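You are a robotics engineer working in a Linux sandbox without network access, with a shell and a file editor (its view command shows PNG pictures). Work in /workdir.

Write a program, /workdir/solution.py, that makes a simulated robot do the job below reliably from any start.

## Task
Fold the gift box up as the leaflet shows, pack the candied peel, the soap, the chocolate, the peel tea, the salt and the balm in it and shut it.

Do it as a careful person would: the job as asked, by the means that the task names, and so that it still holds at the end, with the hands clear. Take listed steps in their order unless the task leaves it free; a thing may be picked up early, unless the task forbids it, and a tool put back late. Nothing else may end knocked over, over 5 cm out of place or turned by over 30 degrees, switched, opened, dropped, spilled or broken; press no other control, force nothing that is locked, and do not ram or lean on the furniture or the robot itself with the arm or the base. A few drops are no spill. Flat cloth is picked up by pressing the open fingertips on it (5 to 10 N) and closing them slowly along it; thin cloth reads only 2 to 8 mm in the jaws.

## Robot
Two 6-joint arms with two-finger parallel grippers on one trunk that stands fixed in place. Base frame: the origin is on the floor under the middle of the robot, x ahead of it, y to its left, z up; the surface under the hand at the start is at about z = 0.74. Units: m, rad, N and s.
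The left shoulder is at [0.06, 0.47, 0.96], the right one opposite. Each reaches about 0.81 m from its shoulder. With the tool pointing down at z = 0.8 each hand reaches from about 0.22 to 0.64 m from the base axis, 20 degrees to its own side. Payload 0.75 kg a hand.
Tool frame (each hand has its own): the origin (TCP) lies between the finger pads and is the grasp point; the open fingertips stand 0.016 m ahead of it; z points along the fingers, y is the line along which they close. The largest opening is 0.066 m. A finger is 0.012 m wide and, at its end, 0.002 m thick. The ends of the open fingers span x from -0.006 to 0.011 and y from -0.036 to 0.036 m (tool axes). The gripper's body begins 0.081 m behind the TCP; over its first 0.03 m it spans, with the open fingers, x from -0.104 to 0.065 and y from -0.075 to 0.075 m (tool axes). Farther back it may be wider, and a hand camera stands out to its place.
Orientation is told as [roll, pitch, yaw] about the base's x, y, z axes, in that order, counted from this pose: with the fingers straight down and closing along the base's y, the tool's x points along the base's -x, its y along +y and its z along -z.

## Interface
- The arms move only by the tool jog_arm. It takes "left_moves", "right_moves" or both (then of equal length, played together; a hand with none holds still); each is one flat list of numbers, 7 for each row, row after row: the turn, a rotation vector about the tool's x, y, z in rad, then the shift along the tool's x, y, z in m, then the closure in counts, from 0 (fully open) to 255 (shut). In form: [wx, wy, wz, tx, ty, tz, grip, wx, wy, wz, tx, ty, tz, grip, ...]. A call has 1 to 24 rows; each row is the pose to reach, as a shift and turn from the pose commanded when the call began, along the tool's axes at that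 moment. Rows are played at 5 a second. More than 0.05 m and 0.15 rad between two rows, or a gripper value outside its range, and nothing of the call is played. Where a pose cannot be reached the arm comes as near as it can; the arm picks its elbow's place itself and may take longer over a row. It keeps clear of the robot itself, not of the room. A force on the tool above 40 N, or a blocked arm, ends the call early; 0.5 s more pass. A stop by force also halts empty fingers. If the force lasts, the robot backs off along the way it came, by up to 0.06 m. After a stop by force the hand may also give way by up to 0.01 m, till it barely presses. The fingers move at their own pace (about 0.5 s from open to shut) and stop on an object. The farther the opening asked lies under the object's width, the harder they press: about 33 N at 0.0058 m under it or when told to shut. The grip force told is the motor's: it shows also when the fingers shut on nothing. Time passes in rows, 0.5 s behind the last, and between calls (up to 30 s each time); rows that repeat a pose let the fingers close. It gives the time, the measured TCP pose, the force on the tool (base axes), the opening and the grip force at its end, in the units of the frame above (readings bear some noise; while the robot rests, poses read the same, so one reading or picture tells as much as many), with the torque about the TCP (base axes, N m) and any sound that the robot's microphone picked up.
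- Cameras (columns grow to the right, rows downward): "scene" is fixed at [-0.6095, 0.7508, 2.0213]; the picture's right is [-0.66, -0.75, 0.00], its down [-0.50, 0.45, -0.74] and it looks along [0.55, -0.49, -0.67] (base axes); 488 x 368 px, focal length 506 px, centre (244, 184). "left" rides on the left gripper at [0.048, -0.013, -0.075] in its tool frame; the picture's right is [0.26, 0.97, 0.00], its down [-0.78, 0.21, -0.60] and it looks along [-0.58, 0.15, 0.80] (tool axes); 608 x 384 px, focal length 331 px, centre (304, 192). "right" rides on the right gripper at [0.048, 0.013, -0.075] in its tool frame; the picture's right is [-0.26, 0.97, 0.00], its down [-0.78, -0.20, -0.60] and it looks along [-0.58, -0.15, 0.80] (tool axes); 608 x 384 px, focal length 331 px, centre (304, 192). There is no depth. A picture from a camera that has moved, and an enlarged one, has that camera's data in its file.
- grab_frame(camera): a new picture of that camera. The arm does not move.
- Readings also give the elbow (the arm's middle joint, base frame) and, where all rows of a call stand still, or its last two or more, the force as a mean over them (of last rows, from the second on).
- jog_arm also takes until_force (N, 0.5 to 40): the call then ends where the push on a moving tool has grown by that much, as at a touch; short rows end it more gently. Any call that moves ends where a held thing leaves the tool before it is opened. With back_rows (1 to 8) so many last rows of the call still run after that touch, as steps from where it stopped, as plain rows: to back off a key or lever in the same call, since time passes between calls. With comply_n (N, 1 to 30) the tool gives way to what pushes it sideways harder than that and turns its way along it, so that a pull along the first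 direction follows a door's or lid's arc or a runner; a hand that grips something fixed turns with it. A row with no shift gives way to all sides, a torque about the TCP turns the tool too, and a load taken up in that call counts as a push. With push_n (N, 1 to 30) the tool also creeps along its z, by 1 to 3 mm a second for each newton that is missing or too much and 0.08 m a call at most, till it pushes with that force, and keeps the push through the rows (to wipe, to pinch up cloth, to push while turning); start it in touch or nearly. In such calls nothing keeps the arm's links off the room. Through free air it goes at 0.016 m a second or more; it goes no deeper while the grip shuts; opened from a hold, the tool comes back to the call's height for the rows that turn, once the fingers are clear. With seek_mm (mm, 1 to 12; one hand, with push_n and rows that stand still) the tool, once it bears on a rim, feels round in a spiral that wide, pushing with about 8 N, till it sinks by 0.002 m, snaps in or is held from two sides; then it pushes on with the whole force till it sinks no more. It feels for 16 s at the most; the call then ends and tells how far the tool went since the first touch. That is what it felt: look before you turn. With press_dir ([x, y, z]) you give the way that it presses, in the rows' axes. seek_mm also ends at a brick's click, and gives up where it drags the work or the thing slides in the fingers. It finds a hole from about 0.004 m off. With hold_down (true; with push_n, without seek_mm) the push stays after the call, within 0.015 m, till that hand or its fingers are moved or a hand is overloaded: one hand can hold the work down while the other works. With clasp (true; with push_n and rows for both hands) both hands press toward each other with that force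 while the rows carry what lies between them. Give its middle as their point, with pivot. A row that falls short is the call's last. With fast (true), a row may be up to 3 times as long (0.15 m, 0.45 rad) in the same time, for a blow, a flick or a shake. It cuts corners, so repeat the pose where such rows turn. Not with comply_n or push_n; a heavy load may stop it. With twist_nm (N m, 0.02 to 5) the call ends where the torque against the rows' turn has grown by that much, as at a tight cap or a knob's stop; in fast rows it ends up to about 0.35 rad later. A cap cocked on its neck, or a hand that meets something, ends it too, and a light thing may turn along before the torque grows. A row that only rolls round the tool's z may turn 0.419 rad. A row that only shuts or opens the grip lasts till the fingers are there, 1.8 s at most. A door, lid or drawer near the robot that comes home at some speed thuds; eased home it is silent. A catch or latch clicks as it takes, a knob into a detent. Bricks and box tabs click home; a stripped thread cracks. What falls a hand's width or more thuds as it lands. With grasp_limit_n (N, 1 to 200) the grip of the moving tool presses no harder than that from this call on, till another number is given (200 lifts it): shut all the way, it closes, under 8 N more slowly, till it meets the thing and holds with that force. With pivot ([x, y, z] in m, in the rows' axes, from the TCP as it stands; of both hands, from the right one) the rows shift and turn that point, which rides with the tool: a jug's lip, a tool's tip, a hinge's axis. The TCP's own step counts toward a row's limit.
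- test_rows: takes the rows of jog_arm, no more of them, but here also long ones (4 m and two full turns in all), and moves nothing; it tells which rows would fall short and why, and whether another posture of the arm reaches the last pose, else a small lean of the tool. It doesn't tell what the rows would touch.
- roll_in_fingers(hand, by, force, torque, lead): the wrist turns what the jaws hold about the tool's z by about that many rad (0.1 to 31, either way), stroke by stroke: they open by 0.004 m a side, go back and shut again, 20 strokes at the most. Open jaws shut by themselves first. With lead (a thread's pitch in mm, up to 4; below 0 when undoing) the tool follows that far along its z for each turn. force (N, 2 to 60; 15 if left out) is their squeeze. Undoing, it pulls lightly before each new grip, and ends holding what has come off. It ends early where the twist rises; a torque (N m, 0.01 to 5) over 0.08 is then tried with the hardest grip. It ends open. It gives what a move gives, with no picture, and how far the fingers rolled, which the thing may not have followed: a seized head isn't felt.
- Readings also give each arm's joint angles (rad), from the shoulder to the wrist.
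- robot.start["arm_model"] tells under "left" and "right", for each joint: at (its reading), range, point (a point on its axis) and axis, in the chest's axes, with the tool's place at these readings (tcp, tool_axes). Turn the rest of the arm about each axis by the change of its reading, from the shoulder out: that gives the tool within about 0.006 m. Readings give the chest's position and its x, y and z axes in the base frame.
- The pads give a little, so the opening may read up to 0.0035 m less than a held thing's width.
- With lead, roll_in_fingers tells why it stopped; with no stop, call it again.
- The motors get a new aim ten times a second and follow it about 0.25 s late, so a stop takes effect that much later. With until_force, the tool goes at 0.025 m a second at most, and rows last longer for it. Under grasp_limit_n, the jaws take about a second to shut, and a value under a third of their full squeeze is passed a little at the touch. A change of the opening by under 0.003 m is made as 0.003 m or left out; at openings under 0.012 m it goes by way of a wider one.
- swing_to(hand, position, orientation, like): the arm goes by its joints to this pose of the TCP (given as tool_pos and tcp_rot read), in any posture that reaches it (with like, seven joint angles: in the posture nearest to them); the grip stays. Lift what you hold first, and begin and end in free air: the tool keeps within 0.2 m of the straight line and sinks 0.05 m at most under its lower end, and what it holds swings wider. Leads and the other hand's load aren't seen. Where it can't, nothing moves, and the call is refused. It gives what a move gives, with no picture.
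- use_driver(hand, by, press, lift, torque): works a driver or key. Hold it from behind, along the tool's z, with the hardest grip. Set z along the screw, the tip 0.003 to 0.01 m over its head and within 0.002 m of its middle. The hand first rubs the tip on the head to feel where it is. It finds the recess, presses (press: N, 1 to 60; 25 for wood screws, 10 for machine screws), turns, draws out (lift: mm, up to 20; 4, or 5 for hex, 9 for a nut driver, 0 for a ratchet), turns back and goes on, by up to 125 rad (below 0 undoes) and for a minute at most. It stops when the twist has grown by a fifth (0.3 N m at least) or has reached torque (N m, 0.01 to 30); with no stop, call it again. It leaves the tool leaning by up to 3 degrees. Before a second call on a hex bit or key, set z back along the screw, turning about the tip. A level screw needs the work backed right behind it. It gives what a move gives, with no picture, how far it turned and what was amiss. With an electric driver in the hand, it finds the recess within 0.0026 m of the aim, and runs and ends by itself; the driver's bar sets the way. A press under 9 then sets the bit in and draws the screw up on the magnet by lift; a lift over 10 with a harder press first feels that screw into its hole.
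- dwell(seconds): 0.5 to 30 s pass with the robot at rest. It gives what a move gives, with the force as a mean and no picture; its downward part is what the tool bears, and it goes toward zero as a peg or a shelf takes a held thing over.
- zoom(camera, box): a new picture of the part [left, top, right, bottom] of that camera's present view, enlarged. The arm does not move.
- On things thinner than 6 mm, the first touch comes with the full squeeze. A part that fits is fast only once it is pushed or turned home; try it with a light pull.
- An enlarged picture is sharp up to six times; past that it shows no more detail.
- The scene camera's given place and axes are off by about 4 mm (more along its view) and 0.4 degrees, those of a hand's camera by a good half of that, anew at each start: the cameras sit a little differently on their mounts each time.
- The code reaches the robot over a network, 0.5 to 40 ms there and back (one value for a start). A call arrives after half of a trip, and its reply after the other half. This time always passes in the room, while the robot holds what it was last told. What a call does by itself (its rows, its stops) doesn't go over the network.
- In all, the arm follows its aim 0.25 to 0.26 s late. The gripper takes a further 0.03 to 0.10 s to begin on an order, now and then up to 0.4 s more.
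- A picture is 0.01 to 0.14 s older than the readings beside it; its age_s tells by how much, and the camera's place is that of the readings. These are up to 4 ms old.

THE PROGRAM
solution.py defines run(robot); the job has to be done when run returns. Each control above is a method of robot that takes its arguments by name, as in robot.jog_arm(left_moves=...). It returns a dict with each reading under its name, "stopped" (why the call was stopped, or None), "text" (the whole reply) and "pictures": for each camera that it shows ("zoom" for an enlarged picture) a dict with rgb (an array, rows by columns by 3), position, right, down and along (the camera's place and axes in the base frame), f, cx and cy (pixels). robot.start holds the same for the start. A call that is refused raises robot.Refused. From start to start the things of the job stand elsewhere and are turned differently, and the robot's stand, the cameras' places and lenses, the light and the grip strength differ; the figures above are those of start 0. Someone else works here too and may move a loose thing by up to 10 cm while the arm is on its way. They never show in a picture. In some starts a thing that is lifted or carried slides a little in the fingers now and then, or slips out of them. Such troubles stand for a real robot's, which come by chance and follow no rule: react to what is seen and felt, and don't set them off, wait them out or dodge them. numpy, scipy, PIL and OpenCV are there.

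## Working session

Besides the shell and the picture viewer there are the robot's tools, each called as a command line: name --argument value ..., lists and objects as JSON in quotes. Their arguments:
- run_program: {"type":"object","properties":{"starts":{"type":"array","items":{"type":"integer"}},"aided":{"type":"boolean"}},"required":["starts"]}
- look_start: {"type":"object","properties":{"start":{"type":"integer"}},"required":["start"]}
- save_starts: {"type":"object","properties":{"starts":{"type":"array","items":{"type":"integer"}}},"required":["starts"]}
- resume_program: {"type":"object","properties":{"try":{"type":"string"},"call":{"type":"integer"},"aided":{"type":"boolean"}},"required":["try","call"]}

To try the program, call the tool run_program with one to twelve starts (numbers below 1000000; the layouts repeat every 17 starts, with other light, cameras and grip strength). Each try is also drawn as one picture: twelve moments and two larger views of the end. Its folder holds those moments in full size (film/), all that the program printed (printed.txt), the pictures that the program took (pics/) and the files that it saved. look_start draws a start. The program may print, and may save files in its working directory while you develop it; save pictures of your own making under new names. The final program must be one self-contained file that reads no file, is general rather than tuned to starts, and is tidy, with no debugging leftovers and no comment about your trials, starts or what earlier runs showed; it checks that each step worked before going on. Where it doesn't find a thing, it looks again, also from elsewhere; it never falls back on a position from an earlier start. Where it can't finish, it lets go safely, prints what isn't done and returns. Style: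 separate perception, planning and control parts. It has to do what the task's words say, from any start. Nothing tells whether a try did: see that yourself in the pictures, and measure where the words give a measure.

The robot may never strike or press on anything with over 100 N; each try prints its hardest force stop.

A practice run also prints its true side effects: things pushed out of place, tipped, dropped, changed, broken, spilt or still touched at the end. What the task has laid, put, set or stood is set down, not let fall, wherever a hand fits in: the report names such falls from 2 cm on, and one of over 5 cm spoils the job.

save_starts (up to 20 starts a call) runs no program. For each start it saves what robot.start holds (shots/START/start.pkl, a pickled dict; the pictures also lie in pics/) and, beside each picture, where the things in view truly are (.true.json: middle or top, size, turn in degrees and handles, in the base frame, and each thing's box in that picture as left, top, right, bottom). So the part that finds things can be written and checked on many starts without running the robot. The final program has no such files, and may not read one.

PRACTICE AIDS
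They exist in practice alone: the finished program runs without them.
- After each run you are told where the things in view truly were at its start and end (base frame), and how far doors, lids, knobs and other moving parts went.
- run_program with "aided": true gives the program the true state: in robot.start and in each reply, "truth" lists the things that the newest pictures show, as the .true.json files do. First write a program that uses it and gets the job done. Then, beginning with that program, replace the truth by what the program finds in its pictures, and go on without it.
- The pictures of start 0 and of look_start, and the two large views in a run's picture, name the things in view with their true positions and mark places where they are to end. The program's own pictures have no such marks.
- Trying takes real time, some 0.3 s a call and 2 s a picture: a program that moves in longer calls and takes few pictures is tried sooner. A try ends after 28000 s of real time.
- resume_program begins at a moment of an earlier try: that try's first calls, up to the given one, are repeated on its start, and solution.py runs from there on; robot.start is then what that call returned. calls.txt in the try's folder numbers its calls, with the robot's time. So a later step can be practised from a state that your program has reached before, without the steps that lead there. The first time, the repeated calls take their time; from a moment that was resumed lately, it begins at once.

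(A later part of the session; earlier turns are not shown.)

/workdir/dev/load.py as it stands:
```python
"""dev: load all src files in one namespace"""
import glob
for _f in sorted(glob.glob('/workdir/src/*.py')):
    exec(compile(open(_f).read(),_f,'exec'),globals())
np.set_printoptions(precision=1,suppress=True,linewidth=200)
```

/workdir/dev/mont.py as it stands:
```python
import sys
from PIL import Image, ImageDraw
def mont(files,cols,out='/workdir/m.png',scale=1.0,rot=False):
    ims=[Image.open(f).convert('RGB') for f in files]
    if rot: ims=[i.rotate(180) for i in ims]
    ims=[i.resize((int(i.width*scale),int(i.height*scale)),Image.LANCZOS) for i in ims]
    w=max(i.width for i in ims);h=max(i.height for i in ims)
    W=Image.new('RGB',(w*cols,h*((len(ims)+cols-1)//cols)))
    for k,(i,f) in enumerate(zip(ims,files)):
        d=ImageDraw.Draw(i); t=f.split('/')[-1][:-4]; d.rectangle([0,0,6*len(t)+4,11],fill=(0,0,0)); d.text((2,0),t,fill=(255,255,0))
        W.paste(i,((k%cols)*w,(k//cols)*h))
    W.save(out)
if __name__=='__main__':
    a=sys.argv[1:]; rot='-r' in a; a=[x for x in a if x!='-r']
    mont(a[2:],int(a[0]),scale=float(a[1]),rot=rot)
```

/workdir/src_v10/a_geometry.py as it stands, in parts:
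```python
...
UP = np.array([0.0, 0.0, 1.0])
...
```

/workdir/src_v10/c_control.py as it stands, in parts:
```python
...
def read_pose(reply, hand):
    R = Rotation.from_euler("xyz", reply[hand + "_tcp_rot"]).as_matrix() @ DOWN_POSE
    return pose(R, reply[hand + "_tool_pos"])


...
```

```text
truly, at the start (base frame, m): gift box middle [0.462, 0.044, 0.741], turned 3.0 degrees; candied peel middle [0.327, -0.249, 0.749], turned -100.0 degrees; gift box inside top [0.462, 0.046, 0.743], turned 3.0 degrees; soap middle [0.422, -0.281, 0.749], turned -116.0 degrees; chocolate middle [0.522, -0.21, 0.748], turned -70.0 degrees; peel tea middle [0.313, -0.406, 0.749], turned -65.0 degrees; salt middle [0.478, -0.36, 0.749], turned -120.0 degrees; balm middle [0.564, -0.335, 0.748], turned -72.0 degrees; gift box left side middle [0.338, 0.039, 0.741], turned to 0.0 degrees (shut 90.0, open 0.0); gift box left front ear middle [0.343, -0.069, 0.741], turned to -0.0 degrees (shut 90.0, open 0.0); gift box inner wall middle [0.47, -0.126, 0.741], turned to -0.0 degrees (shut 90.0, open 0.0); gift box left back ear middle [0.333, 0.146, 0.741], turned to 0.0 degrees (shut 90.0, open 0.0); gift box wall top middle [0.468, -0.096, 0.741], turned to -0.0 degrees (shut 90.0, open 0.0); gift box front wall middle [0.467, -0.065, 0.741], turned to -0.0 degrees (shut 90.0, open 0.0); gift box back wall middle [0.457, 0.154, 0.741], turned to -0.0 degrees (shut 90.0, open 0.0); gift box left lid wing middle [0.339, 0.256, 0.741], turned to 0.0 degrees (shut 90.0, open 0.0)
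truly, at the end (base frame, m): gift box middle [0.358, -0.018, 0.741], turned -1.0 degrees; candied peel middle [0.416, -0.045, 0.752], turned -180.0 degrees; gift box inside top [0.358, -0.017, 0.743], turned -1.0 degrees; soap middle [0.3, -0.045, 0.752], turned 180.0 degrees; chocolate middle [0.361, 0.013, 0.751], turned 180.0 degrees; peel tea middle [0.416, 0.01, 0.752], turned -20.0 degrees; salt middle [0.301, 0.011, 0.752], turned -135.0 degrees; balm middle [0.359, -0.041, 0.751], turned -118.0 degrees; gift box wall top middle [0.356, -0.097, 0.797], turned to 87.9 degrees (shut 90.0, open 0.0); gift box front wall middle [0.356, -0.1, 0.769], turned to 89.5 degrees (shut 90.0, open 0.0); gift box inner wall middle [0.356, -0.093, 0.77], turned to 91.4 degrees (shut 90.0, open 0.0); gift box back wall middle [0.36, 0.064, 0.769], turned to 87.9 degrees (shut 90.0, open 0.0); gift box left back ear middle [0.292, 0.061, 0.769], turned to 89.7 degrees (shut 90.0, open 0.0); gift box right back ear middle [0.427, 0.058, 0.769], turned to 89.6 degrees (shut 90.0, open 0.0); gift box lid middle [0.358, -0.011, 0.793], turned to 94.6 degrees (shut 90.0, open 0.0); gift box left side middle [0.261, -0.016, 0.769], turned to 89.6 degrees (shut 90.0, open 0.0)
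truly, parts that move: gift box left side turns from 90 (shut) to 0 (open) degrees: 0 at the start, 0 to 147.1 on the way, 89.6 at the end; gift box left front ear turns from 90 (shut) to 0 (open) degrees: -0 at the start, -26.1 to 155.5 on the way, 89.6 at the end; gift box inner wall turns from 90 (shut) to 0 (open) degrees: -0 at the start, -0 to 129.4 on the way, 91.4 at the end; gift box left back ear turns from 90 (shut) to 0 (open) degrees: 0 at the start, -26.4 to 155.2 on the way, 89.7 at the end; gift box wall top turns from 90 (shut) to 0 (open) degrees: -0 at the start, -0.1 to 89.4 on the way, 87.9 at the end; gift box front wall turns from 90 (shut) to 0 (open) degrees: -0 at the start, -3.2 to 90.6 on the way, 89.5 at the end; gift box back wall turns from 90 (shut) to 0 (open) degrees: -0 at the start, -0.6 to 90.5 on the way, 87.9 at the end; gift box left lid wing turns from 90 (shut) to 0 (open) degrees: 0 at the start, 0 to 156.6 on the way, 91.8 at the end
The box is folded, packed and shut.

start 7028: the program ran to its end; ended at 1900 s after 1174 calls; force stops 0; side effects: none; picture: runs/124_start7028/film.png
truly, at the start (base frame, m): gift box middle [0.458, 0.067, 0.741], turned 0.0 degrees; candied peel middle [0.298, -0.204, 0.749], turned -103.0 degrees; gift box inside top [0.458, 0.069, 0.743], turned 0.0 degrees; soap middle [0.438, -0.287, 0.749], turned -113.0 degrees; chocolate middle [0.573, -0.278, 0.748], turned -107.0 degrees; peel tea middle [0.328, -0.335, 0.749], turned -109.0 degrees; salt middle [0.45, -0.369, 0.749], turned -99.0 degrees; balm middle [0.543, -0.412, 0.748], turned -53.0 degrees; gift box left front ear middle [0.333, -0.04, 0.741], turned to -0.0 degrees (shut 90.0, open 0.0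); gift box left side middle [0.334, 0.068, 0.741], turned to 0.0 degrees (shut 90.0, open 0.0); gift box front wall middle [0.457, -0.042, 0.741], turned to -0.0 degrees (shut 90.0, open 0.0); gift box wall top middle [0.457, -0.073, 0.741], turned to -0.0 degrees (shut 90.0, open 0.0); gift box inner wall middle [0.457, -0.103, 0.741], turned to -0.0 degrees (shut 90.0, open 0.0); gift box left back ear middle [0.334, 0.175, 0.741], turned to 0.0 degrees (shut 90.0, open 0.0); gift box back wall middle [0.458, 0.176, 0.741], turned to -0.0 degrees (shut 90.0, open 0.0); gift box right front ear middle [0.581, -0.041, 0.741], turned to -0.0 degrees (shut 90.0, open 0.0)
truly, at the end (base frame, m): gift box middle [0.367, -0.021, 0.741], turned 0.0 degrees; candied peel middle [0.422, -0.047, 0.752], turned -179.0 degrees; gift box inside top [0.367, -0.019, 0.743], turned 0.0 degrees; soap middle [0.311, -0.052, 0.752], turned -178.0 degrees; chocolate middle [0.367, 0.013, 0.751], turned -180.0 degrees; peel tea middle [0.425, 0.009, 0.752], turned -77.0 degrees; salt middle [0.315, 0.006, 0.752], turned -113.0 degrees; gift box wall top middle [0.367, -0.099, 0.797], turned to 88.5 degrees (shut 90.0, open 0.0); gift box front wall middle [0.367, -0.103, 0.769], turned to 89.5 degrees (shut 90.0, open 0.0); gift box inner wall middle [0.367, -0.096, 0.77], turned to 90.7 degrees (shut 90.0, open 0.0); gift box back wall middle [0.367, 0.061, 0.769], turned to 88.3 degrees (shut 90.0, open 0.0); gift box left back ear middle [0.299, 0.057, 0.769], turned to 89.5 degrees (shut 90.0, open 0.0); gift box right back ear middle [0.434, 0.058, 0.769], turned to 89.5 degrees (shut 90.0, open 0.0); gift box lid middle [0.367, -0.014, 0.795], turned to 93.1 degrees (shut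 90.0, open 0.0); gift box left side middle [0.27, -0.021, 0.769], turned to 89.4 degrees (shut 90.0, open 0.0); gift box right lid wing middle [0.459, -0.017, 0.773], turned to 91.0 degrees (shut 90.0, open 0.0)
truly, parts that move: gift box left front ear turns from 90 (shut) to 0 (open) degrees: -0 at the start, -24.5 to 155 on the way, 89.6 at the end; gift box left side turns from 90 (shut) to 0 (open) degrees: 0 at the start, 0 to 146.6 on the way, 89.4 at the end; gift box front wall turns from 90 (shut) to 0 (open) degrees: -0 at the start, -3 to 90.5 on the way, 89.5 at the end; gift box wall top turns from 90 (shut) to 0 (open) degrees: -0 at the start, -0.2 to 90 on the way, 88.5 at the end; gift box inner wall turns from 90 (shut) to 0 (open) degrees: -0 at the start, -0 to 134 on the way, 90.7 at the end; gift box left back ear turns from 90 (shut) to 0 (open) degrees: 0 at the start, -24.8 to 155.4 on the way, 89.5 at the end; gift box back wall turns from 90 (shut) to 0 (open) degrees: -0 at the start, -0.3 to 90.5 on the way, 88.3 at the end; gift box right front ear turns from 90 (shut) to 0 (open) degrees: -0 at the start, -40.4 to 150.7 on the way, 90 at the end
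The box is folded, packed and shut.

start 7029: the program ran to its end; ended at 1623 s after 997 calls; force stops 0; side effects: none; picture: runs/124_start7029/film.png
truly, at the start (base frame, m): gift box middle [0.42, 0.064, 0.741], turned 25.0 degrees; candied peel middle [0.322, -0.166, 0.749], turned -49.0 degrees; gift box inside top [0.419, 0.066, 0.743], turned 25.0 degrees; soap middle [0.422, -0.227, 0.749], turned -117.0 degrees; chocolate middle [0.535, -0.246, 0.748], turned -99.0 degrees; peel tea middle [0.304, -0.289, 0.749], turned -80.0 degrees; salt middle [0.431, -0.378, 0.749], turned -131.0 degrees; balm middle [0.665, -0.231, 0.748], turned -74.0 degrees; gift box left side middle [0.307, 0.013, 0.741], turned to 0.0 degrees (shut 90.0, open 0.0); gift box left front ear middle [0.352, -0.085, 0.741], turned to -0.0 degrees (shut 90.0, open 0.0); gift box front wall middle [0.465, -0.035, 0.741], turned to -0.0 degrees (shut 90.0, open 0.0); gift box left back ear middle [0.262, 0.11, 0.741], turned to 0.0 degrees (shut 90.0, open 0.0); gift box wall top middle [0.478, -0.063, 0.741], turned to -0.0 degrees (shut 90.0, open 0.0); gift box back wall middle [0.374, 0.164, 0.741], turned to -0.0 degrees (shut 90.0, open 0.0); gift box inner wall middle [0.491, -0.09, 0.741], turned to -0.0 degrees (shut 90.0, open 0.0); gift box right side middle [0.532, 0.116, 0.741], turned to 0.0 degrees (shut 90.0, open 0.0)
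truly, at the end (base frame, m): gift box middle [0.362, -0.021, 0.741], turned 0.0 degrees; candied peel middle [0.418, -0.048, 0.752], turned -180.0 degrees; gift box inside top [0.362, -0.02, 0.743], turned 0.0 degrees; soap middle [0.305, -0.049, 0.752], turned -179.0 degrees; chocolate middle [0.364, 0.01, 0.751], turned -180.0 degrees; peel tea middle [0.423, 0.01, 0.752], turned -58.0 degrees; salt middle [0.305, 0.008, 0.752], turned -145.0 degrees; balm middle [0.363, -0.045, 0.751], turned -100.0 degrees; gift box wall top middle [0.362, -0.1, 0.797], turned to 88.2 degrees (shut 90.0, open 0.0); gift box front wall middle [0.362, -0.103, 0.769], turned to 89.5 degrees (shut 90.0, open 0.0); gift box inner wall middle [0.362, -0.096, 0.77], turned to 91.1 degrees (shut 90.0, open 0.0); gift box back wall middle [0.363, 0.061, 0.769], turned to 87.8 degrees (shut 90.0, open 0.0); gift box left back ear middle [0.295, 0.057, 0.769], turned to 89.6 degrees (shut 90.0, open 0.0); gift box right back ear middle [0.43, 0.057, 0.769], turned to 89.6 degrees (shut 90.0, open 0.0); gift box lid middle [0.362, -0.014, 0.794], turned to 93.8 degrees (shut 90.0, open 0.0); gift box left side middle [0.265, -0.021, 0.769], turned to 89.5 degrees (shut 90.0, open 0.0)
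truly, parts that move: gift box left side turns from 90 (shut) to 0 (open) degrees: 0 at the start, 0 to 148.2 on the way, 89.5 at the end; gift box left front ear turns from 90 (shut) to 0 (open) degrees: -0 at the start, -27.8 to 155.3 on the way, 89.6 at the end; gift box front wall turns from 90 (shut) to 0 (open) degrees: -0 at the start, -2.8 to 90.6 on the way, 89.5 at the end; gift box left back ear turns from 90 (shut) to 0 (open) degrees: 0 at the start, -27.8 to 154.9 on the way, 89.6 at the end; gift box wall top turns from 90 (shut) to 0 (open) degrees: -0 at the start, -0.2 to 89.6 on the way, 88.2 at the end; gift box back wall turns from 90 (shut) to 0 (open) degrees: -0 at the start, -0.6 to 90.5 on the way, 87.8 at the end; gift box inner wall turns from 90 (shut) to 0 (open) degrees: -0 at the start, -0 to 131.4 on the way, 91.1 at the end; gift box right side turns from 90 (shut) to 0 (open) degrees: 0 at the start, 0 to 150.7 on the way, 89.2 at the end
The box is folded, packed and shut.
```

```bash
cd /workdir; ls runs/124_start7026/pics/*right.png | sort -V | tail -n +9 | xargs -n1 basename | tr '\n' ' '; cat src/b_perception.py
```

```text
529_right.png 545_right.png 927_right.png 931_right.png 934_right.png 937_right.png 940_right.png 944_right.png 962_right.png 965_right.png 968_right.png 971_right.png 974_right.png 977_right.png 980_right.png 984_right.png 987_right.png 990_right.png 993_right.png 996_right.png 999_right.png 1002_right.png 1005_right.png 1008_right.png 1011_right.png 1014_right.png 1017_right.png 1020_right.png 1023_right.png 1026_right.png 1029_right.png 1032_right.png 1035_right.png 1038_right.png 1041_right.png 1044_right.png 1047_right.png 1050_right.png 1053_right.png 1056_right.png 1059_right.png 1062_right.png 1065_right.png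 1068_right.png 1072_right.png 1075_right.png 1078_right.png 1081_right.png 1084_right.png 1087_right.png 1090_right.png 1093_right.png 1096_right.png 1099_right.png 1102_right.png 1105_right.png 1108_right.png 1111_right.png 1114_right.png 1117_right.png 1120_right.png 1123_right.png 1126_right.png 1129_right.png 1132_right.png 1136_right.png 1156_right.png 1159_right.png 1162_right.png 1166_right.png 1193_right.png 1196_right.png 1199_right.png 1203_right.png 1222_right.png 1225_right.png 1229_right.png 1233_right.png 1255_right.png 1258_right.png 1261_right.png 1265_right.png 1285_right.png 1288_right.png 1291_right.png 1303_right.png 1324_right.png 
# ======================================================================
# Perception
# ======================================================================

CARD_TINT = 0.38
CAMERA_SLACK = [0.002] * 3 + [0.0006] * 3


def camera_pose(picture):
    u, _, v = np.linalg.svd(np.column_stack([picture["right"], picture["down"], picture["along"]]))
    return pose(u @ v, picture["position"])


def sample(image, uv):
    grid = uv.reshape(-1, 1, 2) if uv.ndim == 2 else uv
    grid = grid.astype(np.float32)
    return cv2.remap(image, grid[..., 0], grid[..., 1], cv2.INTER_LINEAR).reshape(uv.shape[:-1] + image.shape[2:])


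def in_front(points, near=0.01):
    """The part of a polygon (camera frame) that lies before the camera."""
    kept = []
    for a, b in zip(points, np.roll(points, -1, 0)):
        if a[2] >= near:
            kept.append(a)
        if (a[2] >= near) != (b[2] >= near):
            kept.append(a + (b - a) * (near - a[2]) / (b[2] - a[2]))
    return np.array(kept)


class View:
    """A picture from a hand's camera, with the arm's state at that time."""

    def __init__(self, picture, hand, told_mount, width, errors, cast=0.0):
        self.rgb, self.f = picture["rgb"], picture["f"]
        self.centre = vec(picture["cx"] - 0.5, picture["cy"] - 0.5)
        self.shape = self.rgb.shape[:2]
        self.hand, self.told_mount, self.width = hand, told_mount, width
        self.read = camera_pose(picture) @ inverse(told_mount)
        self.q = joints_for(hand, self.read)
        self.camera = self.camera_by(errors)
        self.balance(cast)
        self.hidden = np.zeros(self.shape, np.float32)
        for hull in finger_hulls(width):
            self.hide(apply(inverse(errors.mount(told_mount)), hull), 8 if errors.values.any() else 20)

    def balance(self, cast):
        """Works out by how much red outweighs blue, as a difference and as a ratio, without the camera's cast."""
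        soft = cv2.GaussianBlur(self.rgb.astype(np.float32), (0, 0), 0.7)
        red, blue = soft[..., 0], soft[..., 2] * np.float32(np.exp(cast))
        tint = np.log((red + 12) / (blue + 12))
        unbleached = np.minimum(tint * np.clip(1 + (red - 228) / 17, 1, 2), CARD_TINT)
        self.cast, self.warmth, self.tint = cast, red - blue, np.maximum(tint, unbleached)

    @cached_property
    def evidence(self):
        """+1 where card is seen, -1 where something else is, 0 where the robot hides it."""
        card = self.tint > 0.6 * CARD_TINT
        return (np.where(card, 1, self.bleached(card)) * (1 - self.hidden)).astype(np.float32)

    def bleached(self, card):
        """From -1 to 1, how surely a pixel is card turned white by glare, which unlike paper fades out at its rim."""
        green = cv2.GaussianBlur(self.rgb[..., 1], (0, 0), 1.0)
        bright = green > 0.8 * green.max()
        white = bright & ~card
        count, patches = cv2.connectedComponents(np.uint8(white))
        rims = cv2.dilate(np.float32(patches), np.ones((5, 5))).astype(int) * (~white & (self.hidden == 0))
        fading = np.bincount(rims[bright], minlength=count) / (np.bincount(rims.ravel(), minlength=count) + 1)
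        return np.where(white, np.clip(8 * (fading[patches] - 0.45), -1, 1), -1)

    def camera_by(self, errors):
        return errors.tool(self.q, self.read) @ errors.mount(self.told_mount)

    def pixels(self, Q):
        """Pixels of points given in the camera's frame."""
        return self.centre + self.f * Q[..., :2] / np.maximum(Q[..., 2:], 1e-3)

    def project(self, P):
        return self.pixels(apply(inverse(self.camera), P))

    def shows(self, point, radius):
        """Whether a level disc round that point is in full view."""
        disc = point + radius * np.array([(np.cos(a), np.sin(a), 0) for a in np.arange(12) * np.pi / 6] + [(0, 0, 0)])
        return bool(np.all(sample(1 - self.hidden, self.project(disc)) > 0.99))

    def hide(self, Q, margin, near=0.006):
        """Marks what the convex body with the corners Q (camera frame) covers."""
        front, back = Q[Q[:, 2] >= near], Q[Q[:, 2] < near]
        if len(front) == 0:
            return
        if len(back):
            t = (near - front[:, None, 2]) / (back[None, :, 2] - front[:, None, 2])
            front = np.vstack([front, (front[:, None] + t[..., None] * (back[None] - front[:, None])).reshape(-1, 3)])
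        hull = cv2.convexHull(np.clip(self.pixels(front), -2e4, 2e4).astype(np.int32))
        cv2.fillConvexPoly(self.hidden, hull, 1.0)
        cv2.polylines(self.hidden, [hull], True, 1.0, 2 * margin)

    def card_edges(self, uv, outward, reach, hidden=None):
        """How far along `outward` the card ends, near each pixel uv, and where such an end was found."""
        k = 3
        steps = np.arange(-reach - k, reach + k + 1.0)
        line = uv[:, None] + steps[None, :, None] * outward[:, None]
        warmth, tint = sample(self.warmth, line), sample(self.tint, line)
        lost = sample(1 - (self.hidden if hidden is None else hidden), line) < 0.99

        def at(offset):
            return slice(k + offset, len(steps) - k + offset)

        drop = warmth[:, at(-1)] - warmth[:, at(1)] + 0.5 * (warmth[:, at(-2)] - warmth[:, at(2)])
        fits = ((tint[:, at(-3)] > 0.55 * CARD_TINT) & (tint[:, at(-3)] - tint[:, at(3)] > 0.15)
                & ~lost[:, at(-3)] & ~lost[:, at(3)])
        score = np.where(fits, drop, 0) * np.exp(-0.5 * (steps[at(0)] / (0.9 * reach)) ** 2)
        i, j = np.arange(len(uv)), np.clip(score.argmax(1), 1, score.shape[1] - 2)
        a, b, c = drop[i, j - 1], drop[i, j], drop[i, j + 1]
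        offset = steps[at(0)][j] + np.clip(0.5 * (a - c) / np.minimum(a - 2 * b + c, -1e-3), -1, 1)
        visible = ~lost[:, len(steps) // 2]
        return offset, (score[i, j] > 8) & visible, visible


def colour_cast(views):
    """A camera's colour cast, from views of the table with the card on it."""
    spots = np.array([(x, y, TABLE) for x in np.arange(0.28, 0.58, 0.005) for y in np.arange(-0.3, 0.5, 0.005)])
    tints = []
    for view in views:
        uv = view.project(spots)
        tints += list(sample(view.tint, uv)[sample(1 - view.hidden, uv) > 0.99] + view.cast)
    tints = np.array(tints)
    return np.median(tints[tints >= np.percentile(tints, (10, 90)).mean()]) - CARD_TINT


def _rim_points(step=0.004):
    rows = []
    for index, name in enumerate(NAMES):
        for a, b in zip(OUTLINES[name], np.roll(OUTLINES[name], -1, 0)):
            n = int(np.linalg.norm(b - a) / step)
            rows += [[index, *(a + (k + 0.5) / n * (b - a)), *unit(b - a)] for k in range(n)]
    rows = np.array(rows)
    return rows[:, 0].astype(int), rows[:, 1:4], rows[:, 4:]


def _carried_by(name):
    return [] if name is None else [name] + _carried_by(PANELS[name][0])


RIM_PANEL, RIM_POINT, RIM_WAY = _rim_points()
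MOVES = np.array([[crease in _carried_by(name) for crease in NAMES] for name in NAMES])


def box_mask(view, box, camera=None):
    to_camera = inverse(view.camera if camera is None else camera)
    mask = np.zeros(view.shape, np.uint8)
    for name, frame in box.frames().items():
        Q = in_front(apply(to_camera @ frame, OUTLINES[name]))
        if len(Q) > 2:
            cv2.fillPoly(mask, [np.round(np.clip(view.pixels(Q), -3e4, 3e4) * 16).astype(np.int32)], 1, 8, 4)
    return mask.astype(np.float32)


def cover(view, box, camera=None):
    """How many pixels of card the box covers, less those of other things."""
    return (box_mask(view, box, camera) * view.evidence).sum()


def silhouette(view, box, camera):
    """Points on the box's outline as seen: their panels, places (camera frame) and outward ways (picture)."""
    frames = box.frames()
    T = np.array([inverse(camera) @ frames[name] for name in NAMES])[RIM_PANEL]
    Q = np.einsum("nij,nj->ni", T[:, :3, :3], RIM_POINT) + T[:, :3, 3]
    uv = view.pixels(Q)
    along = view.pixels(Q + 1e-3 * np.einsum("nij,nj->ni", T[:, :3, :3], RIM_WAY)) - uv
    outward = along[:, ::-1] * [1, -1] / (np.linalg.norm(along, axis=1, keepdims=True) + 1e-9)
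    mask = box_mask(view, box, camera)
    step = sample(mask, uv - 3 * outward) - sample(mask, uv + 3 * outward)
    outward *= np.sign(step)[:, None]
    keep = ((abs(step) > 0.8) & (Q[:, 2] > 0.03) & (sample(mask, uv + 6 * outward) < 0.2)
            & np.all((uv > 5) & (uv < vec(*view.shape[::-1]) - 6), axis=1))
    face = T[:, :3, 2]
    Q = Q + face * np.sign(((view.pixels(Q + 1e-3 * face) - uv) * outward).sum(1))[:, None] * CARD / 2
    return RIM_PANEL[keep], Q[keep], outward[keep]


def pixel_rates(view, Q, outward):
    """Pixels moved outward for each metre that the points Q move (camera frame)."""
    return np.column_stack([outward, -(outward * Q[:, :2]).sum(1) / Q[:, 2]]) * view.f / Q[:, 2:]


def robust_step(J, offsets, prior, pull, reach):
    """Least squares that lets go of strays; gives the step, its information and the residuals."""
    x = np.zeros(J.shape[1])
    for scale in (1.0, 0.5, 0.25, 0.25, 0.25, 0.25):
        weight = 1 / (1 + ((offsets - J @ x) / (scale * reach)) ** 2) / (reach / 3) ** 2
        information = (J * weight[:, None]).T @ J
        x = np.linalg.solve(information + prior, (J * weight[:, None]).T @ offsets + prior @ pull)
    return x, information, offsets - J @ x


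def fit_camera(view, box, camera, reaches=(40, 40, 30, 20, 14, 10, 6, 4, 3, 3)):
    """The camera's pose by the box's outline, its information, and the share of the outline that agrees."""
    prior = np.diag([1 / 0.02 ** 2] * 3 + [1 / 0.004 ** 2] * 3)
    for reach in reaches:
        _, Q, outward = silhouette(view, box, camera)
        if len(Q) < 20:
            return None
        offsets, found, visible = view.card_edges(view.pixels(Q), outward, reach)
        if found.sum() < 20:
            return None
        rates = pixel_rates(view, Q[found], outward[found])
        J = -np.hstack([np.cross(Q[found], rates), rates])
        x, information, rest = robust_step(J, offsets[found], prior, np.zeros(6), reach)
        camera = camera @ twist(x)
    return camera, information, (abs(rest) < 1).sum() / max(visible.sum(), 60)


class Agreement(namedtuple("Agreement", "shown found")):
    """How many points of the box's outline should be seen, and how many were."""

    @property
    def share(self):
        return self.found / max(self.shown, 40)


def fit_box(view, box, doubt, slack, reaches=(30, 20, 14, 10, 6, 4, 3, 3)):
    """The box as the view shows it, and how well its outline agrees.

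    `doubt` tells for some creases by how many degrees they may be off; `slack` does so for the place, in m.
    """
    spread = np.r_[slack, slack, slack * 6, [rad(doubt.get(name, 0.5)) for name in NAMES[1:]], CAMERA_SLACK]
    first = np.r_[box.place, list(box.angles.values()), np.zeros(6)]
    x = first.copy()
    for reach in reaches:
        camera = view.camera @ twist(x[-6:])
        panel, Q, outward = silhouette(view, box, camera)
        if len(Q) < 20:
            return box, Agreement(0, 0)
        offsets, found, visible = view.card_edges(view.pixels(Q), outward, reach)
        if found.sum() < 20:
            return box, Agreement(0, 0)
        panel, Q = panel[found], Q[found]
        rates = pixel_rates(view, Q, outward[found])
        P, ways = apply(camera, Q), rates @ camera[:3, :3].T
        by_yaw = (np.cross(UP, P - box.point(0, 0)) * ways).sum(1)
        creases = [Crease(box, name) for name in NAMES[1:]]
        by_folds = np.transpose([(np.cross(crease.axis, P - crease.hinge) * ways).sum(1) for crease in creases])
        J = np.column_stack([ways[:, :2], by_yaw, by_folds * MOVES[panel, 1:], -np.cross(Q, rates), -rates])
        step, _, rest = robust_step(J, offsets[found], np.diag(4 / spread ** 2), first - x, reach)
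        x += step
        box = Box(x[:3], dict(zip(NAMES[1:], x[3:-6])))
    return box, Agreement(visible.sum(), (abs(rest) < 1.5).sum())


def search_box(view, box, count=5):
    """Likely places of the box, anywhere near: its shadow from the camera is matched with the card seen."""
    cell, low, half, found = 0.005, vec(-0.2, -0.6), 76, []
    grid = low + cell * np.stack(np.mgrid[:250, :260], -1)
    Q = apply(inverse(view.camera), np.concatenate([grid, np.full(grid.shape[:2] + (1,), TABLE)], -1))
    evidence = sample(view.evidence, view.pixels(Q)) * (Q[..., 2] > 0.02)
    eye = view.camera[:3, 3]
    for yaw in np.arange(-np.pi, np.pi, rad(5)):
        shape = np.zeros((2 * half + 1,) * 2, np.float32)
        for name, frame in Box([*box.place[:2], yaw], box.angles).frames().items():
            P = apply(frame, OUTLINES[name])
            P = eye + (P - eye) * (eye[2] - TABLE) / np.maximum(eye[2] - P[:, 2:], 0.03)
            corners = (P[:, :2] - box.place[:2])[:, ::-1] / cell + half
            cv2.fillPoly(shape, [np.round(corners * 16).astype(np.int32)], 1.0, 8, 4)
        score = cv2.matchTemplate(evidence, shape, cv2.TM_CCORR)
        at = np.unravel_index(score.argmax(), score.shape)
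        found.append((score.max(), Box([*(low + cell * (np.array(at) + half)), yaw], box.angles)))
    return [box for _, box in sorted(found, key=lambda item: -item[0])[:count]]


def search_fold(view, box, name, degrees):
    """The box with that crease at one of these angles, if it then covers the card seen clearly better."""
    best = max((box.folded({name: rad(a)}) for a in degrees), key=lambda guess: cover(view, guess))
    return best if cover(view, best) > cover(view, box) + 50 else box


def follow_box(view, box, names, firm):
    """The box as it is now, given how it was thought to be, the creases last worked on and those that cannot move."""
    doubt = {crease: 4 for crease, angle in box.angles.items() if abs(angle) > rad(8)} | dict.fromkeys(firm, 0.01)

    def fitted(box, slack):
        if not names:
            return fit_box(view, box, doubt, slack)
        box = fit_box(view, box, doubt | dict.fromkeys(names, 15), slack, (30, 20, 12, 6))[0]
        guesses = [box]
        for name in names:
            guesses.append(search_fold(view, guesses[-1], name, range(-45 if "ear" in name else 0, 125, 3)))
        fits = [fit_box(view, guess, doubt | dict.fromkeys(names, 10), 0.004, (12, 8, 6, 4, 3, 3))
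                for guess in (guesses[0], guesses[-1])]
        return max(fits, key=lambda fit: fit[1].found - 0.5 * fit[1].shown)

    def merit(fit):
        """A box looks much the same from all four sides, so one that seems to have spun must agree far better."""
        return fit[1].share - 0.25 * (abs(wrap(fit[0].place[2] - box.place[2])) > rad(45))

    fits = [fitted(box, 0.01)]
    if fits[0][1].share < 0.85:
        fits += [fitted(guess, 0.015) for guess in search_box(view, box)]
    return max(fits, key=merit)


def likeliest_box(view, guesses, names, firm):
    """The fit, of those from several guesses at the box's folds, that covers the card seen best."""
    return max((follow_box(view, guess, names, firm) for guess in guesses), key=lambda fit: cover(view, fit[0]))


def white_patches(whiteness):
    """Outlines of the patches that are whiter than what lies round them, with coarse or only fine print filled in."""
    soft = cv2.GaussianBlur(whiteness, (0, 0), 0.7)
    for size in (7, 3):
        white = cv2.morphologyEx(soft, cv2.MORPH_CLOSE, cv2.getStructuringElement(cv2.MORPH_ELLIPSE, (size, size)))
        brightest = cv2.dilate(white, np.ones((21, 21), np.uint8))
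        for share in (0.6, 0.7, 0.8, 0.9):
            yield from cv2.findContours(np.uint8(white > share * brightest), cv2.RETR_LIST, cv2.CHAIN_APPROX_NONE)[0]


def find_gifts(view, middle, half, names=GIFTS, outside=None):
    """Those of the named gifts that lie within `half` of a point, at its height and outside that box, by name."""
    cell, top = 0.001, middle[2] + GIFT_HEIGHT
    steps = np.arange(-half - 0.04, half + 0.04, cell)
    points = np.stack(np.broadcast_arrays(middle[0] + steps[None], middle[1] + steps[:, None], top), -1)
    uv = view.project(points)
    rgb, seen = sample(view.rgb.astype(np.float32), uv), sample(1 - view.hidden, uv) > 0.99
    found = []
    for outline in white_patches(rgb.min(2) * seen):
        m = cv2.moments(cv2.convexHull(outline))
        if not 550 < m["m00"] < 1300:
            continue
        centre = vec(m["m10"], m["m01"]) / m["m00"]
        along = np.linalg.eigh([[m["mu20"], m["mu11"]], [m["mu11"], m["mu02"]]])[1][:, 1]
        axes = np.array([along, [-along[1], along[0]]])
        length, width = np.ptp((outline[:, 0] - centre) @ axes.T, axis=0) + 1

        def colour(xs, ys):
            return sample(rgb, centre + np.array([(x, y) for x in xs for y in ys], float) @ axes)

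        paper = np.percentile(colour(range(-18, 19, 3), range(-7, 8, 2)), 75, axis=0) + 1
        flanks = [np.median(colour((-13, -11, -9, -7, 7, 9, 11, 13), side * vec(13, 14.5, 16)), axis=0) / paper
                  for side in (1, -1)]
        hues, tints, shades = cv2.cvtColor(np.float32([flanks]), cv2.COLOR_RGB2HSV)[0].T
        whole = sample(np.float32(seen), centre + np.outer((1, -1), along) * (length / 2 + 1.5)).min() > 0.5
        foot = middle + [*(steps[0] + centre * cell), 0]
        elsewhere = foot[0] < TABLE_EDGE or (outside and outside.holds(foot))
        if tints.min() < 0.1 or not 14 < width < 26 or not whole or elsewhere:
            continue
        for name in names:
            kind = GIFTS[name]
            misfit = np.r_[np.degrees(wrap(rad(hues - kind.hue))) / (15 if kind.hue < 90 else 30),
                           (shades - kind.shade) / 0.2, (length * cell + 0.0015 - kind.length) / 0.003]
            found.append((misfit @ misfit, Gift(name, foot, vec(*along, 0))))
    gifts = {}
    for misfit, gift in sorted(found, key=lambda item: item[0]):
        if misfit < 9 and gift.name not in gifts and all(apart(gift.foot, g.foot) > 0.02 for g in gifts.values()):
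            gifts[gift.name] = gift
    return gifts


def finger_edges():
    """Points and ways along the fingers' outline as their own camera sees it, and a point within."""
    y, rows = OPEN / 2, []
    lines = (((0.0008, y, 0.016), (0.0074, y, 0.016), 8),
             ((-0.0014, y + 0.0002, 0.014), (-0.0149, y + 0.0038, -0.024), 16),
             ((0.0095, y + 0.0041, 0.013), (0.0152, y + 0.015, -0.014), 16))
    for side in (vec(1, 1, 1), vec(1, -1, 1)):
        for a, b, n in lines:
            a, b = side * a, side * b
            rows += [[a + t * (b - a), unit(b - a), side * (0.002, y + 0.004, -0.002)] for t in np.linspace(0, 1, n)]
    return np.moveaxis(np.array(rows), 1, 0)


def find_fingertips(views):
    """The camera's mount as told, the middle between the open fingertips as that camera sees it, and how surely."""
    to_camera = inverse(views[0].told_mount)
    points, ways, within = finger_edges()
    shift, nothing = np.zeros(3), np.zeros(views[0].shape, np.float32)
    for reach in (30, 30, 18, 10, 5, 3, 3):
        Q = apply(to_camera, points) + shift
        uv = views[0].pixels(Q)
        along = views[0].pixels(Q + 1e-3 * ways @ to_camera[:3, :3].T) - uv
        inward = along[:, ::-1] * [1, -1] / np.linalg.norm(along, axis=1, keepdims=True)
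        inward *= np.sign(((views[0].pixels(apply(to_camera, within) + shift) - uv) * inward).sum(1))[:, None]
        seen = [view.card_edges(uv, inward, reach, nothing) for view in views]
        J = np.vstack([pixel_rates(views[0], Q, inward)[found] for _, found, _ in seen])
        offsets = np.concatenate([offsets[found] for offsets, found, _ in seen])
        x, information, _ = robust_step(J, offsets, np.eye(3) / 0.003 ** 2, -shift, reach)
        shift += x
    return views[0].told_mount, apply(to_camera, TIP) + shift, information


def whitener(information, noise):
    """Weights for a measurement with that information and some further, independent noise."""
    n = len(information)
    covariance = np.linalg.inv(information + 1e-3 * np.eye(n)) + np.diag(np.square(noise))
    return np.linalg.cholesky(np.linalg.inv(covariance)).T


def calibrate(sightings, fingertips):
    """The errors of both arms and the blank's place that best explain all sightings, and each one's misfit.

    A sighting is (view, camera pose in the blank's frame, its information, the blank's rough place).
    """
    n = len(ArmErrors.SPREAD)
    weights = [whitener(information / 4, [0.0015] * 3 + [0.0004] * 3) for _, _, information, _ in sightings]
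    tip_weights = {hand: whitener(information / 4, [0.0002] * 3) for hand, (*_, information) in fingertips.items()}

    def unpack(x):
        return {hand: ArmErrors(hand, x[k * n:(k + 1) * n]) for k, hand in enumerate(HANDS)}, x[2 * n:]

    def misfit(x):
        errors, place = unpack(x)
        rows = [x[:2 * n] / np.tile(ArmErrors.SPREAD, 2)]
        for hand, (mount, tip, _) in fingertips.items():
            rows.append(tip_weights[hand] @ (apply(inverse(errors[hand].mount(mount)), TIP) - tip))
        for (view, camera, _, _), weight in zip(sightings, weights):
            seen = Box(place).frame @ camera
            rows.append(weight @ twist_of(inverse(seen) @ view.camera_by(errors[view.hand])))
        return np.concatenate(rows)

    x = np.r_[np.zeros(2 * n), np.median([place for *_, place in sightings], axis=0)]
    x = least_squares(misfit, x, x_scale=0.01, max_nfev=15).x
    x = least_squares(misfit, x, x_scale=0.01, loss="soft_l1", f_scale=2.0, max_nfev=15).x
    rest = np.sqrt((misfit(x)[-6 * len(sightings):].reshape(-1, 6) ** 2).mean(1))
    return (*unpack(x), rest)


def sight_blank(view, guesses):
    """The best sighting of the flat blank from those guesses at it and at the camera's pose, if one agrees."""
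    fits = [(*fit, box) for box, camera in guesses if (fit := fit_camera(view, box, camera))]
    camera, information, share, box = max(fits, key=lambda fit: fit[2], default=(None, None, 0, None))
    return (view, inverse(box.frame) @ camera, information, box.place) if share > 0.8 else None


def likely_cameras(view, box, errors, count=3):
    """The camera's poses by such errors of the arm, near the given ones, as put the box best on the card seen."""
    draws = errors.values + ArmErrors.SPREAD * np.random.default_rng(0).normal(size=(120, len(errors.values)))
    cameras = [view.camera_by(ArmErrors(view.hand, values)) for values in draws]
    return sorted(cameras, key=lambda camera: -cover(view, box, camera))[:count]


def calibrate_on_blank(views):
    """The arms' errors and the flat blank's place from views of it, or None where they don't agree."""
    fingertips = {hand: find_fingertips([view for view in views if view.hand == hand]) for hand in HANDS}
    sightings = [sight_blank(view, [(box, view.camera) for box in search_box(view, Box(FOLDING_PLACE), 4)])
                 for view in views]
    for k in range(4):
        sightings = [found for found in sightings if found]
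        if not sightings:
            return None
        errors, place, rest = calibrate(sightings, fingertips)
        while rest.max() > 2.5 and len(sightings) > 1:
            del sightings[rest.argmax()]
            errors, place, rest = calibrate(sightings, fingertips)
        box, count = Box(place), min(sum(view.hand == hand for view, *_ in sightings) for hand in HANDS)
        if k > 0 and count >= 8 - k:
            return errors, box
        sightings = [sight_blank(view, [(box, view.camera_by(errors[view.hand]))])
                     or sight_blank(view, [(box, camera) for camera in likely_cameras(view, box, errors[view.hand])])
                     for view in views]
    return None
```

```bash
cd /workdir; python3 dev/mont.py 3 0.7 $(for n in 934 937 944 962 965 968 971 974 977 980 984 987; do echo runs/124_start7026/pics/${n}_right.png; done); grep -n "grab_frame" runs/124_start7026/calls.txt | sed -n 55,75p | tr '\n' ' '
```

```text
877:877 1478.7 s grab_frame 881:881 1482.8 s grab_frame 899:899 1505.2 s grab_frame 902:902 1507.3 s grab_frame 905:905 1510.1 s grab_frame 908:908 1513.4 s grab_frame 911:911 1515.5 s grab_frame 914:914 1517.6 s grab_frame 917:917 1519.8 s grab_frame 920:920 1522.3 s grab_frame 923:923 1525.2 s grab_frame 926:926 1528.0 s grab_frame 929:929 1530.5 s grab_frame 932:932 1532.9 s grab_frame 935:935 1535.8 s grab_frame 938:938 1538.9 s grab_frame 941:941 1541.2 s grab_frame 944:944 1543.3 s grab_frame 947:947 1547.4 s grab_frame 950:950 1549.5 s grab_frame 953:953 1551.8 s grab_frame 
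```

View /workdir/m.png

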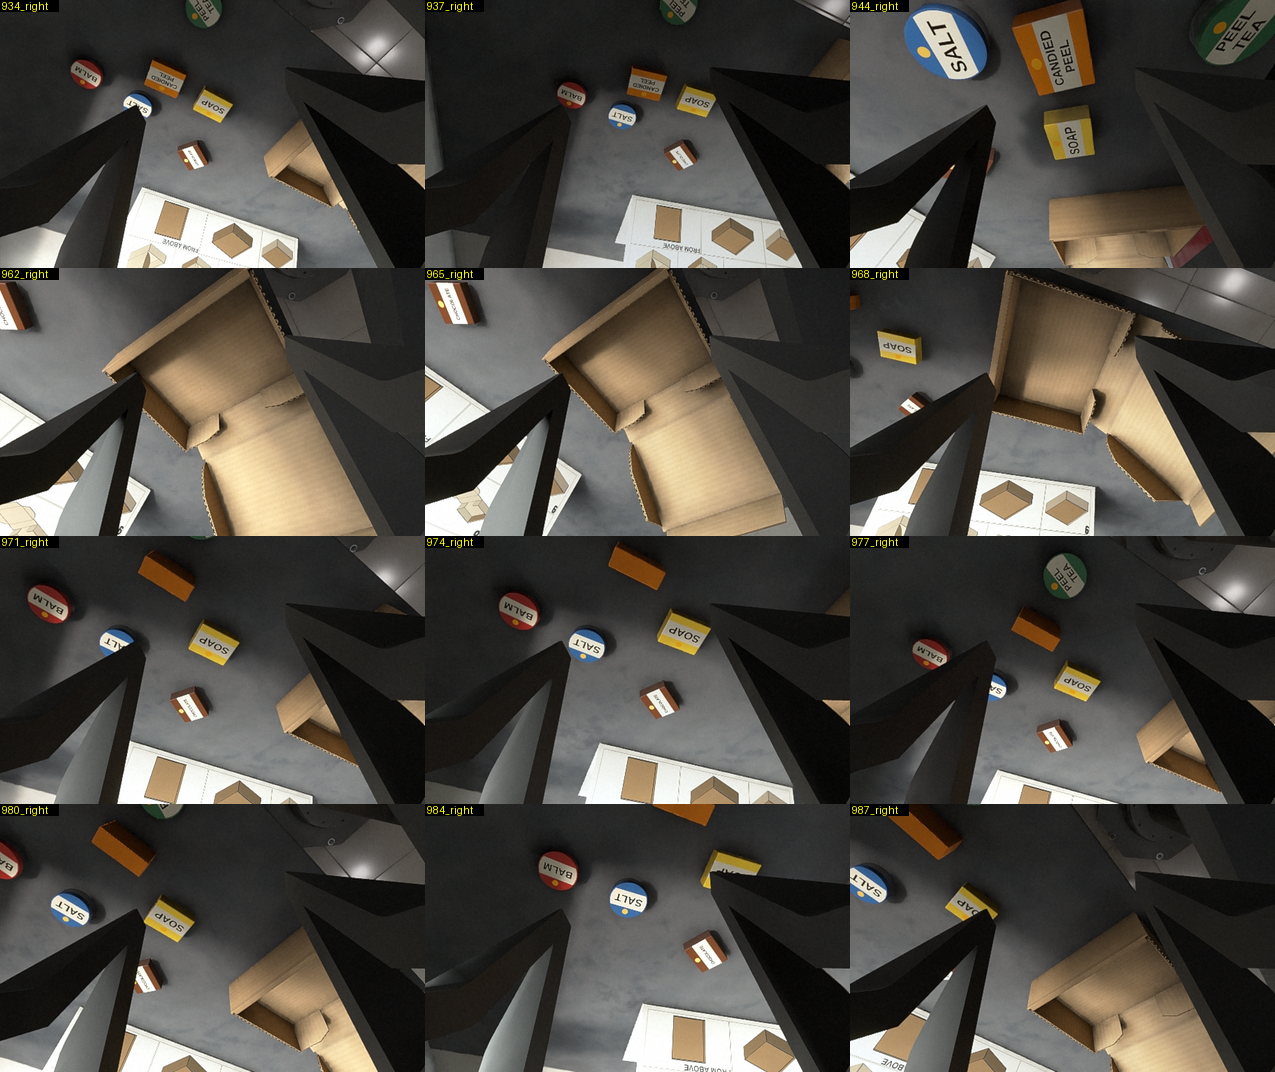

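```bash
cd /workdir; sed -n 877,899p runs/124_start7026/calls.txt | tr '\n' ';'; ls dev/cache | wc -l; ls dev/cache | tr '\n' ' ' | cut -c1-900; cat dev/mkcache.py; cat dev/an_g3.py; nproc; cat > solution.py <<'E'
def run(robot):
    print(robot.start['text'][:900])
E
```

```text
877 1478.7 s grab_frame;878 1480.9 s jog_arm;879 1481.7 s jog_arm;880 1482.7 s dwell;881 1482.8 s grab_frame;882 1483.5 s jog_arm;883 1484.7 s jog_arm;884 1485.4 s jog_arm;885 1486.2 s jog_arm;886 1487.0 s jog_arm;887 1487.7 s jog_arm;888 1488.8 s jog_arm;889 1489.6 s jog_arm;890 1490.4 s jog_arm;891 1491.1 s jog_arm;892 1491.9 s jog_arm;893 1498.0 s jog_arm;894 1499.4 s jog_arm;895 1500.8 s jog_arm;896 1501.9 s jog_arm;897 1504.1 s jog_arm;898 1505.1 s dwell;899 1505.2 s grab_frame;46
109_start300.pkl 109_start301.pkl 109_start302.pkl 109_start303.pkl 109_start305.pkl 109_start306.pkl 109_start307.pkl 109_start309.pkl 109_start310.pkl 109_start311.pkl 114_start500.pkl 114_start501.pkl 114_start502.pkl 114_start503.pkl 114_start504.pkl 114_start505.pkl 114_start506.pkl 114_start507.pkl 114_start508.pkl 114_start509.pkl 114_start510.pkl 114_start511.pkl 117_start512.pkl 117_start513.pkl 117_start514.pkl 117_start515.pkl 117_start516.pkl 117_start517.pkl 117_start518.pkl 117_start519.pkl 117_start520.pkl 117_start521.pkl 117_start522.pkl 117_start523.pkl 118_start524.pkl 118_start525.pkl 118_start526.pkl 118_start527.pkl 118_start528.pkl 118_start7001.pkl 118_start7002.pkl 118_start7003.pkl 118_start7004.pkl 118_start7005.pkl 118_start7006.pkl 118_start7007.pkl 
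import sys
from rp import *
import rp
runs=sorted(os.path.basename(d) for p in ('109','114','117','118') for d in glob.glob(f'/workdir/runs/{p}_*'))
runs=[r for r in runs if not os.path.exists(f"cache/{r}.pkl")]
for run in runs[int(sys.argv[1])::2]:
    f=f'cache/{run}.pkl'
    if os.path.exists(f) or len(pics(run))<60: continue
    view,fs,err,box=setup(run)
    casts={h:view([x for x in fs if h in os.path.basename(x)][0]).cast for h in HANDS}
    pickle.dump(dict(e={h:e.values for h,e in err.items()},cast=casts,place=box.place),open(f,'wb')); print(run,casts,flush=True)
from dv import *
import glob,sys
from multiprocessing import Pool
def files():
  for d in sorted(glob.glob('/workdir/runs/'+(sys.argv[1] if len(sys.argv)>1 else '0[789]*'))):
    try: L=open(d+'/log.txt').read()
    except: continue
    ns=[int(x) for x in re.findall(r'^\[(\d+)\] packed',L,flags=re.M)]
    if not ns: continue
    for f in sorted(glob.glob(d+'/view*.pkl')):
        if ns[0]<=int(f[-8:-4])<=min(ns[-1],ns[0]+260): yield f
def one(f):
    v,t=load_view(f); out=[]
    if not t or v.hand!='right': return out
    G={x['name']:x for x in t if x['name'] in GIFTS}; c=v.camera
    F=find_gifts(v,vec(0.45,-0.22,TABLE+0.001),0.3)
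    for k,x in G.items():
        p=vec(*x['centre'][:2],x['centre'][2]+0.009)
        if v.shows(p,0.026) and np.linalg.norm(p-c[:3,3])<0.5 and unit(c[:3,3]-p)[2]>0.6:
            out.append((k,'ok' if k in F and apart(F[k].foot,p)<0.014 else 'miss',f[14:-4]))
    for k,g in F.items():
        if k not in G or apart(g.foot,G[k]['centre'])>0.03: out.append((k,'wrong',f[14:-4]))
    return out
if __name__=='__main__':
    cv2.setNumThreads(1)
    with Pool() as p: R=sum(p.map(one,list(files())),[])
    for k in GIFTS:
        print(k,{s:sum(r[:2]==(k,s) for r in R) for s in ('ok','miss','wrong')},[r[1][0]+r[2] for r in R if r[0]==k and r[1]!='ok'][:8])
2
```

```bash
cd /workdir/dev; sed -i "s/('109','114','117','118')/('109','114','117','118','119','124')/; s/runs\[int(sys.argv\[1\])::2\]/runs[::-1]/" mkcache.py; (nohup python3 mkcache.py > /tmp/mk.log 2>&1 &); cd ..; cat > solution.py <<'E'
import sys; sys.path.insert(0,'/workdir/dev')
from dv import *
def run(robot):
    s=robot.start; print({k:s[k] for k in s if k.startswith('right') or k in('stopped','heard')})
    r=robot.grab_frame(camera='right'); print([t for t in r['truth'] if t['name']=='candied peel'])
    R=read_pose(s,'right')[:3,:3]; up=R.T@UP
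    r=robot.jog_arm(right_moves=[float(v) for k in range(1,5) for v in (0,0,0,*(up*0.025*k),255)])
    print(r['stopped'],r.get('heard'),r['right_grip_width'],r['right_tool_pos'])
    r=robot.grab_frame(camera='right'); print([t for t in r['truth'] if t['name']=='candied peel'])
E
```

```text
(no output)
```

resume_program --try "124_start7026" --call 893 --aided true

```text
start 7026: the program ran to its end; ended at 1499 s after 3 calls; force stops 0; side effects: none; picture: runs/125_start7026/film.png
truly, at the start (base frame, m): gift box middle [0.437, 0.055, 0.741], turned -17.0 degrees; candied peel middle [0.417, -0.326, 0.749], turned -83.0 degrees; gift box inside top [0.437, 0.056, 0.743], turned -17.0 degrees; soap middle [0.416, -0.241, 0.749], turned -87.0 degrees; chocolate middle [0.527, -0.213, 0.748], turned -124.0 degrees; salt middle [0.482, -0.343, 0.749], turned -89.0 degrees; balm middle [0.474, -0.428, 0.748], turned -95.0 degrees; gift box left front ear middle [0.286, -0.011, 0.741], turned to -0.0 degrees (shut 90.0, open 0.0); gift box left side middle [0.318, 0.092, 0.741], turned to 0.0 degrees (shut 90.0, open 0.0); gift box front wall middle [0.404, -0.049, 0.741], turned to -0.0 degrees (shut 90.0, open 0.0); gift box wall top middle [0.395, -0.079, 0.741], turned to -0.0 degrees (shut 90.0, open 0.0); gift box inner wall middle [0.386, -0.108, 0.741], turned to -0.0 degrees (shut 90.0, open 0.0); gift box left back ear middle [0.351, 0.195, 0.741], turned to 0.0 degrees (shut 90.0, open 0.0); gift box right front ear middle [0.523, -0.085, 0.741], turned to -0.0 degrees (shut 90.0, open 0.0); gift box back wall middle [0.469, 0.159, 0.741], turned to -0.0 degrees (shut 90.0, open 0.0); gift box right side middle [0.555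, 0.018, 0.741], turned to 0.0 degrees (shut 90.0, open 0.0)
truly, at the end (base frame, m): gift box middle [0.361, -0.013, 0.741], turned 0.0 degrees; candied peel middle [0.369, -0.326, 0.761], turned -90.0 degrees; gift box inside top [0.361, -0.011, 0.743], turned 0.0 degrees; soap middle [0.416, -0.241, 0.749], turned -87.0 degrees; chocolate middle [0.527, -0.213, 0.748], turned -124.0 degrees; peel tea middle [0.304, -0.327, 0.749], turned -110.0 degrees; salt middle [0.482, -0.343, 0.749], turned -89.0 degrees; balm middle [0.474, -0.428, 0.748], turned -95.0 degrees; gift box lid flap middle [0.359, 0.192, 0.922], turned to 59.3 degrees (shut 90.0, open 0.0); gift box wall top middle [0.362, -0.092, 0.796], turned to 91.5 degrees (shut 90.0, open 0.0); gift box right front ear middle [0.429, -0.091, 0.769], turned to 89.6 degrees (shut 90.0, open 0.0); gift box front wall middle [0.362, -0.095, 0.769], turned to 89.5 degrees (shut 90.0, open 0.0); gift box lid middle [0.36, 0.155, 0.84], turned to 10.2 degrees (shut 90.0, open 0.0); gift box inner wall middle [0.362, -0.088, 0.769], turned to 87.8 degrees (shut 90.0, open 0.0); gift box left lid wing middle [0.268, 0.139, 0.856], turned to 91.6 degrees (shut 90.0, open 0.0); gift box left front ear middle [0.294, -0.092, 0.769], turned to 89.6 degrees (shut 90.0, open 0.0)
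truly, parts that move: gift box left front ear turns from 90 (shut) to 0 (open) degrees: -0 at the start, -27.8 to 155.3 on the way, 89.6 at the end; gift box left side turns from 90 (shut) to 0 (open) degrees: 0 at the start, 0 to 147.6 on the way, 89.6 at the end; gift box front wall turns from 90 (shut) to 0 (open) degrees: -0 at the start, -4.2 to 90.5 on the way, 89.5 at the end; gift box wall top turns from 90 (shut) to 0 (open) degrees: -0 at the start, -0.2 to 93.4 on the way, 91.5 at the end; gift box inner wall turns from 90 (shut) to 0 (open) degrees: -0 at the start, -0 to 134.9 on the way, 87.8 at the end; gift box left back ear turns from 90 (shut) to 0 (open) degrees: 0 at the start, -27.8 to 154.9 on the way, 90 at the end; gift box right front ear turns from 90 (shut) to 0 (open) degrees: -0 at the start, -39.6 to 151.6 on the way, 89.6 at the end; gift box back wall turns from 90 (shut) to 0 (open) degrees: -0 at the start, -0.7 to 90.5 on the way, 42.8 at the end
{'stopped': None, 'right_tool_pos': [0.42, -0.3296, 0.7642], 'right_tcp_rot': [-0.03, -0.243, 1.651], 'right_ft_force': [0.9, -0.3, -0.4], 'right_mean force': [1.72, 0.94, -1.11], 'right_ft_torque': [-0.03, -0.11, 0.02], 'right_grip_width': 0.0, 'right_gripper_force': 18.8, 'right_joint angles': [0.251, 0.478, 0.0, 2.025, 0.417, 0.609, -1.737], 'right_elbow': [0.2449, -0.4229, 1.1989], "right joints allow a turn about the tool's z of": [4.712, -1.222]}
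[{'name': 'candied peel', 'centre': [0.369, -0.326, 0.761], 'size': [0.052, 0.042, 0.018], 'yaw': -90.0, 'tilt': 90, 'foot_top_z': [0.74, 0.782]}]
None None 0.0 [0.415, -0.3312, 0.856]
[{'name': 'candied peel', 'centre': [0.369, -0.326, 0.761], 'size': [0.052, 0.042, 0.018], 'yaw': -90.0, 'tilt': 90, 'foot_top_z': [0.74, 0.782]}]
```

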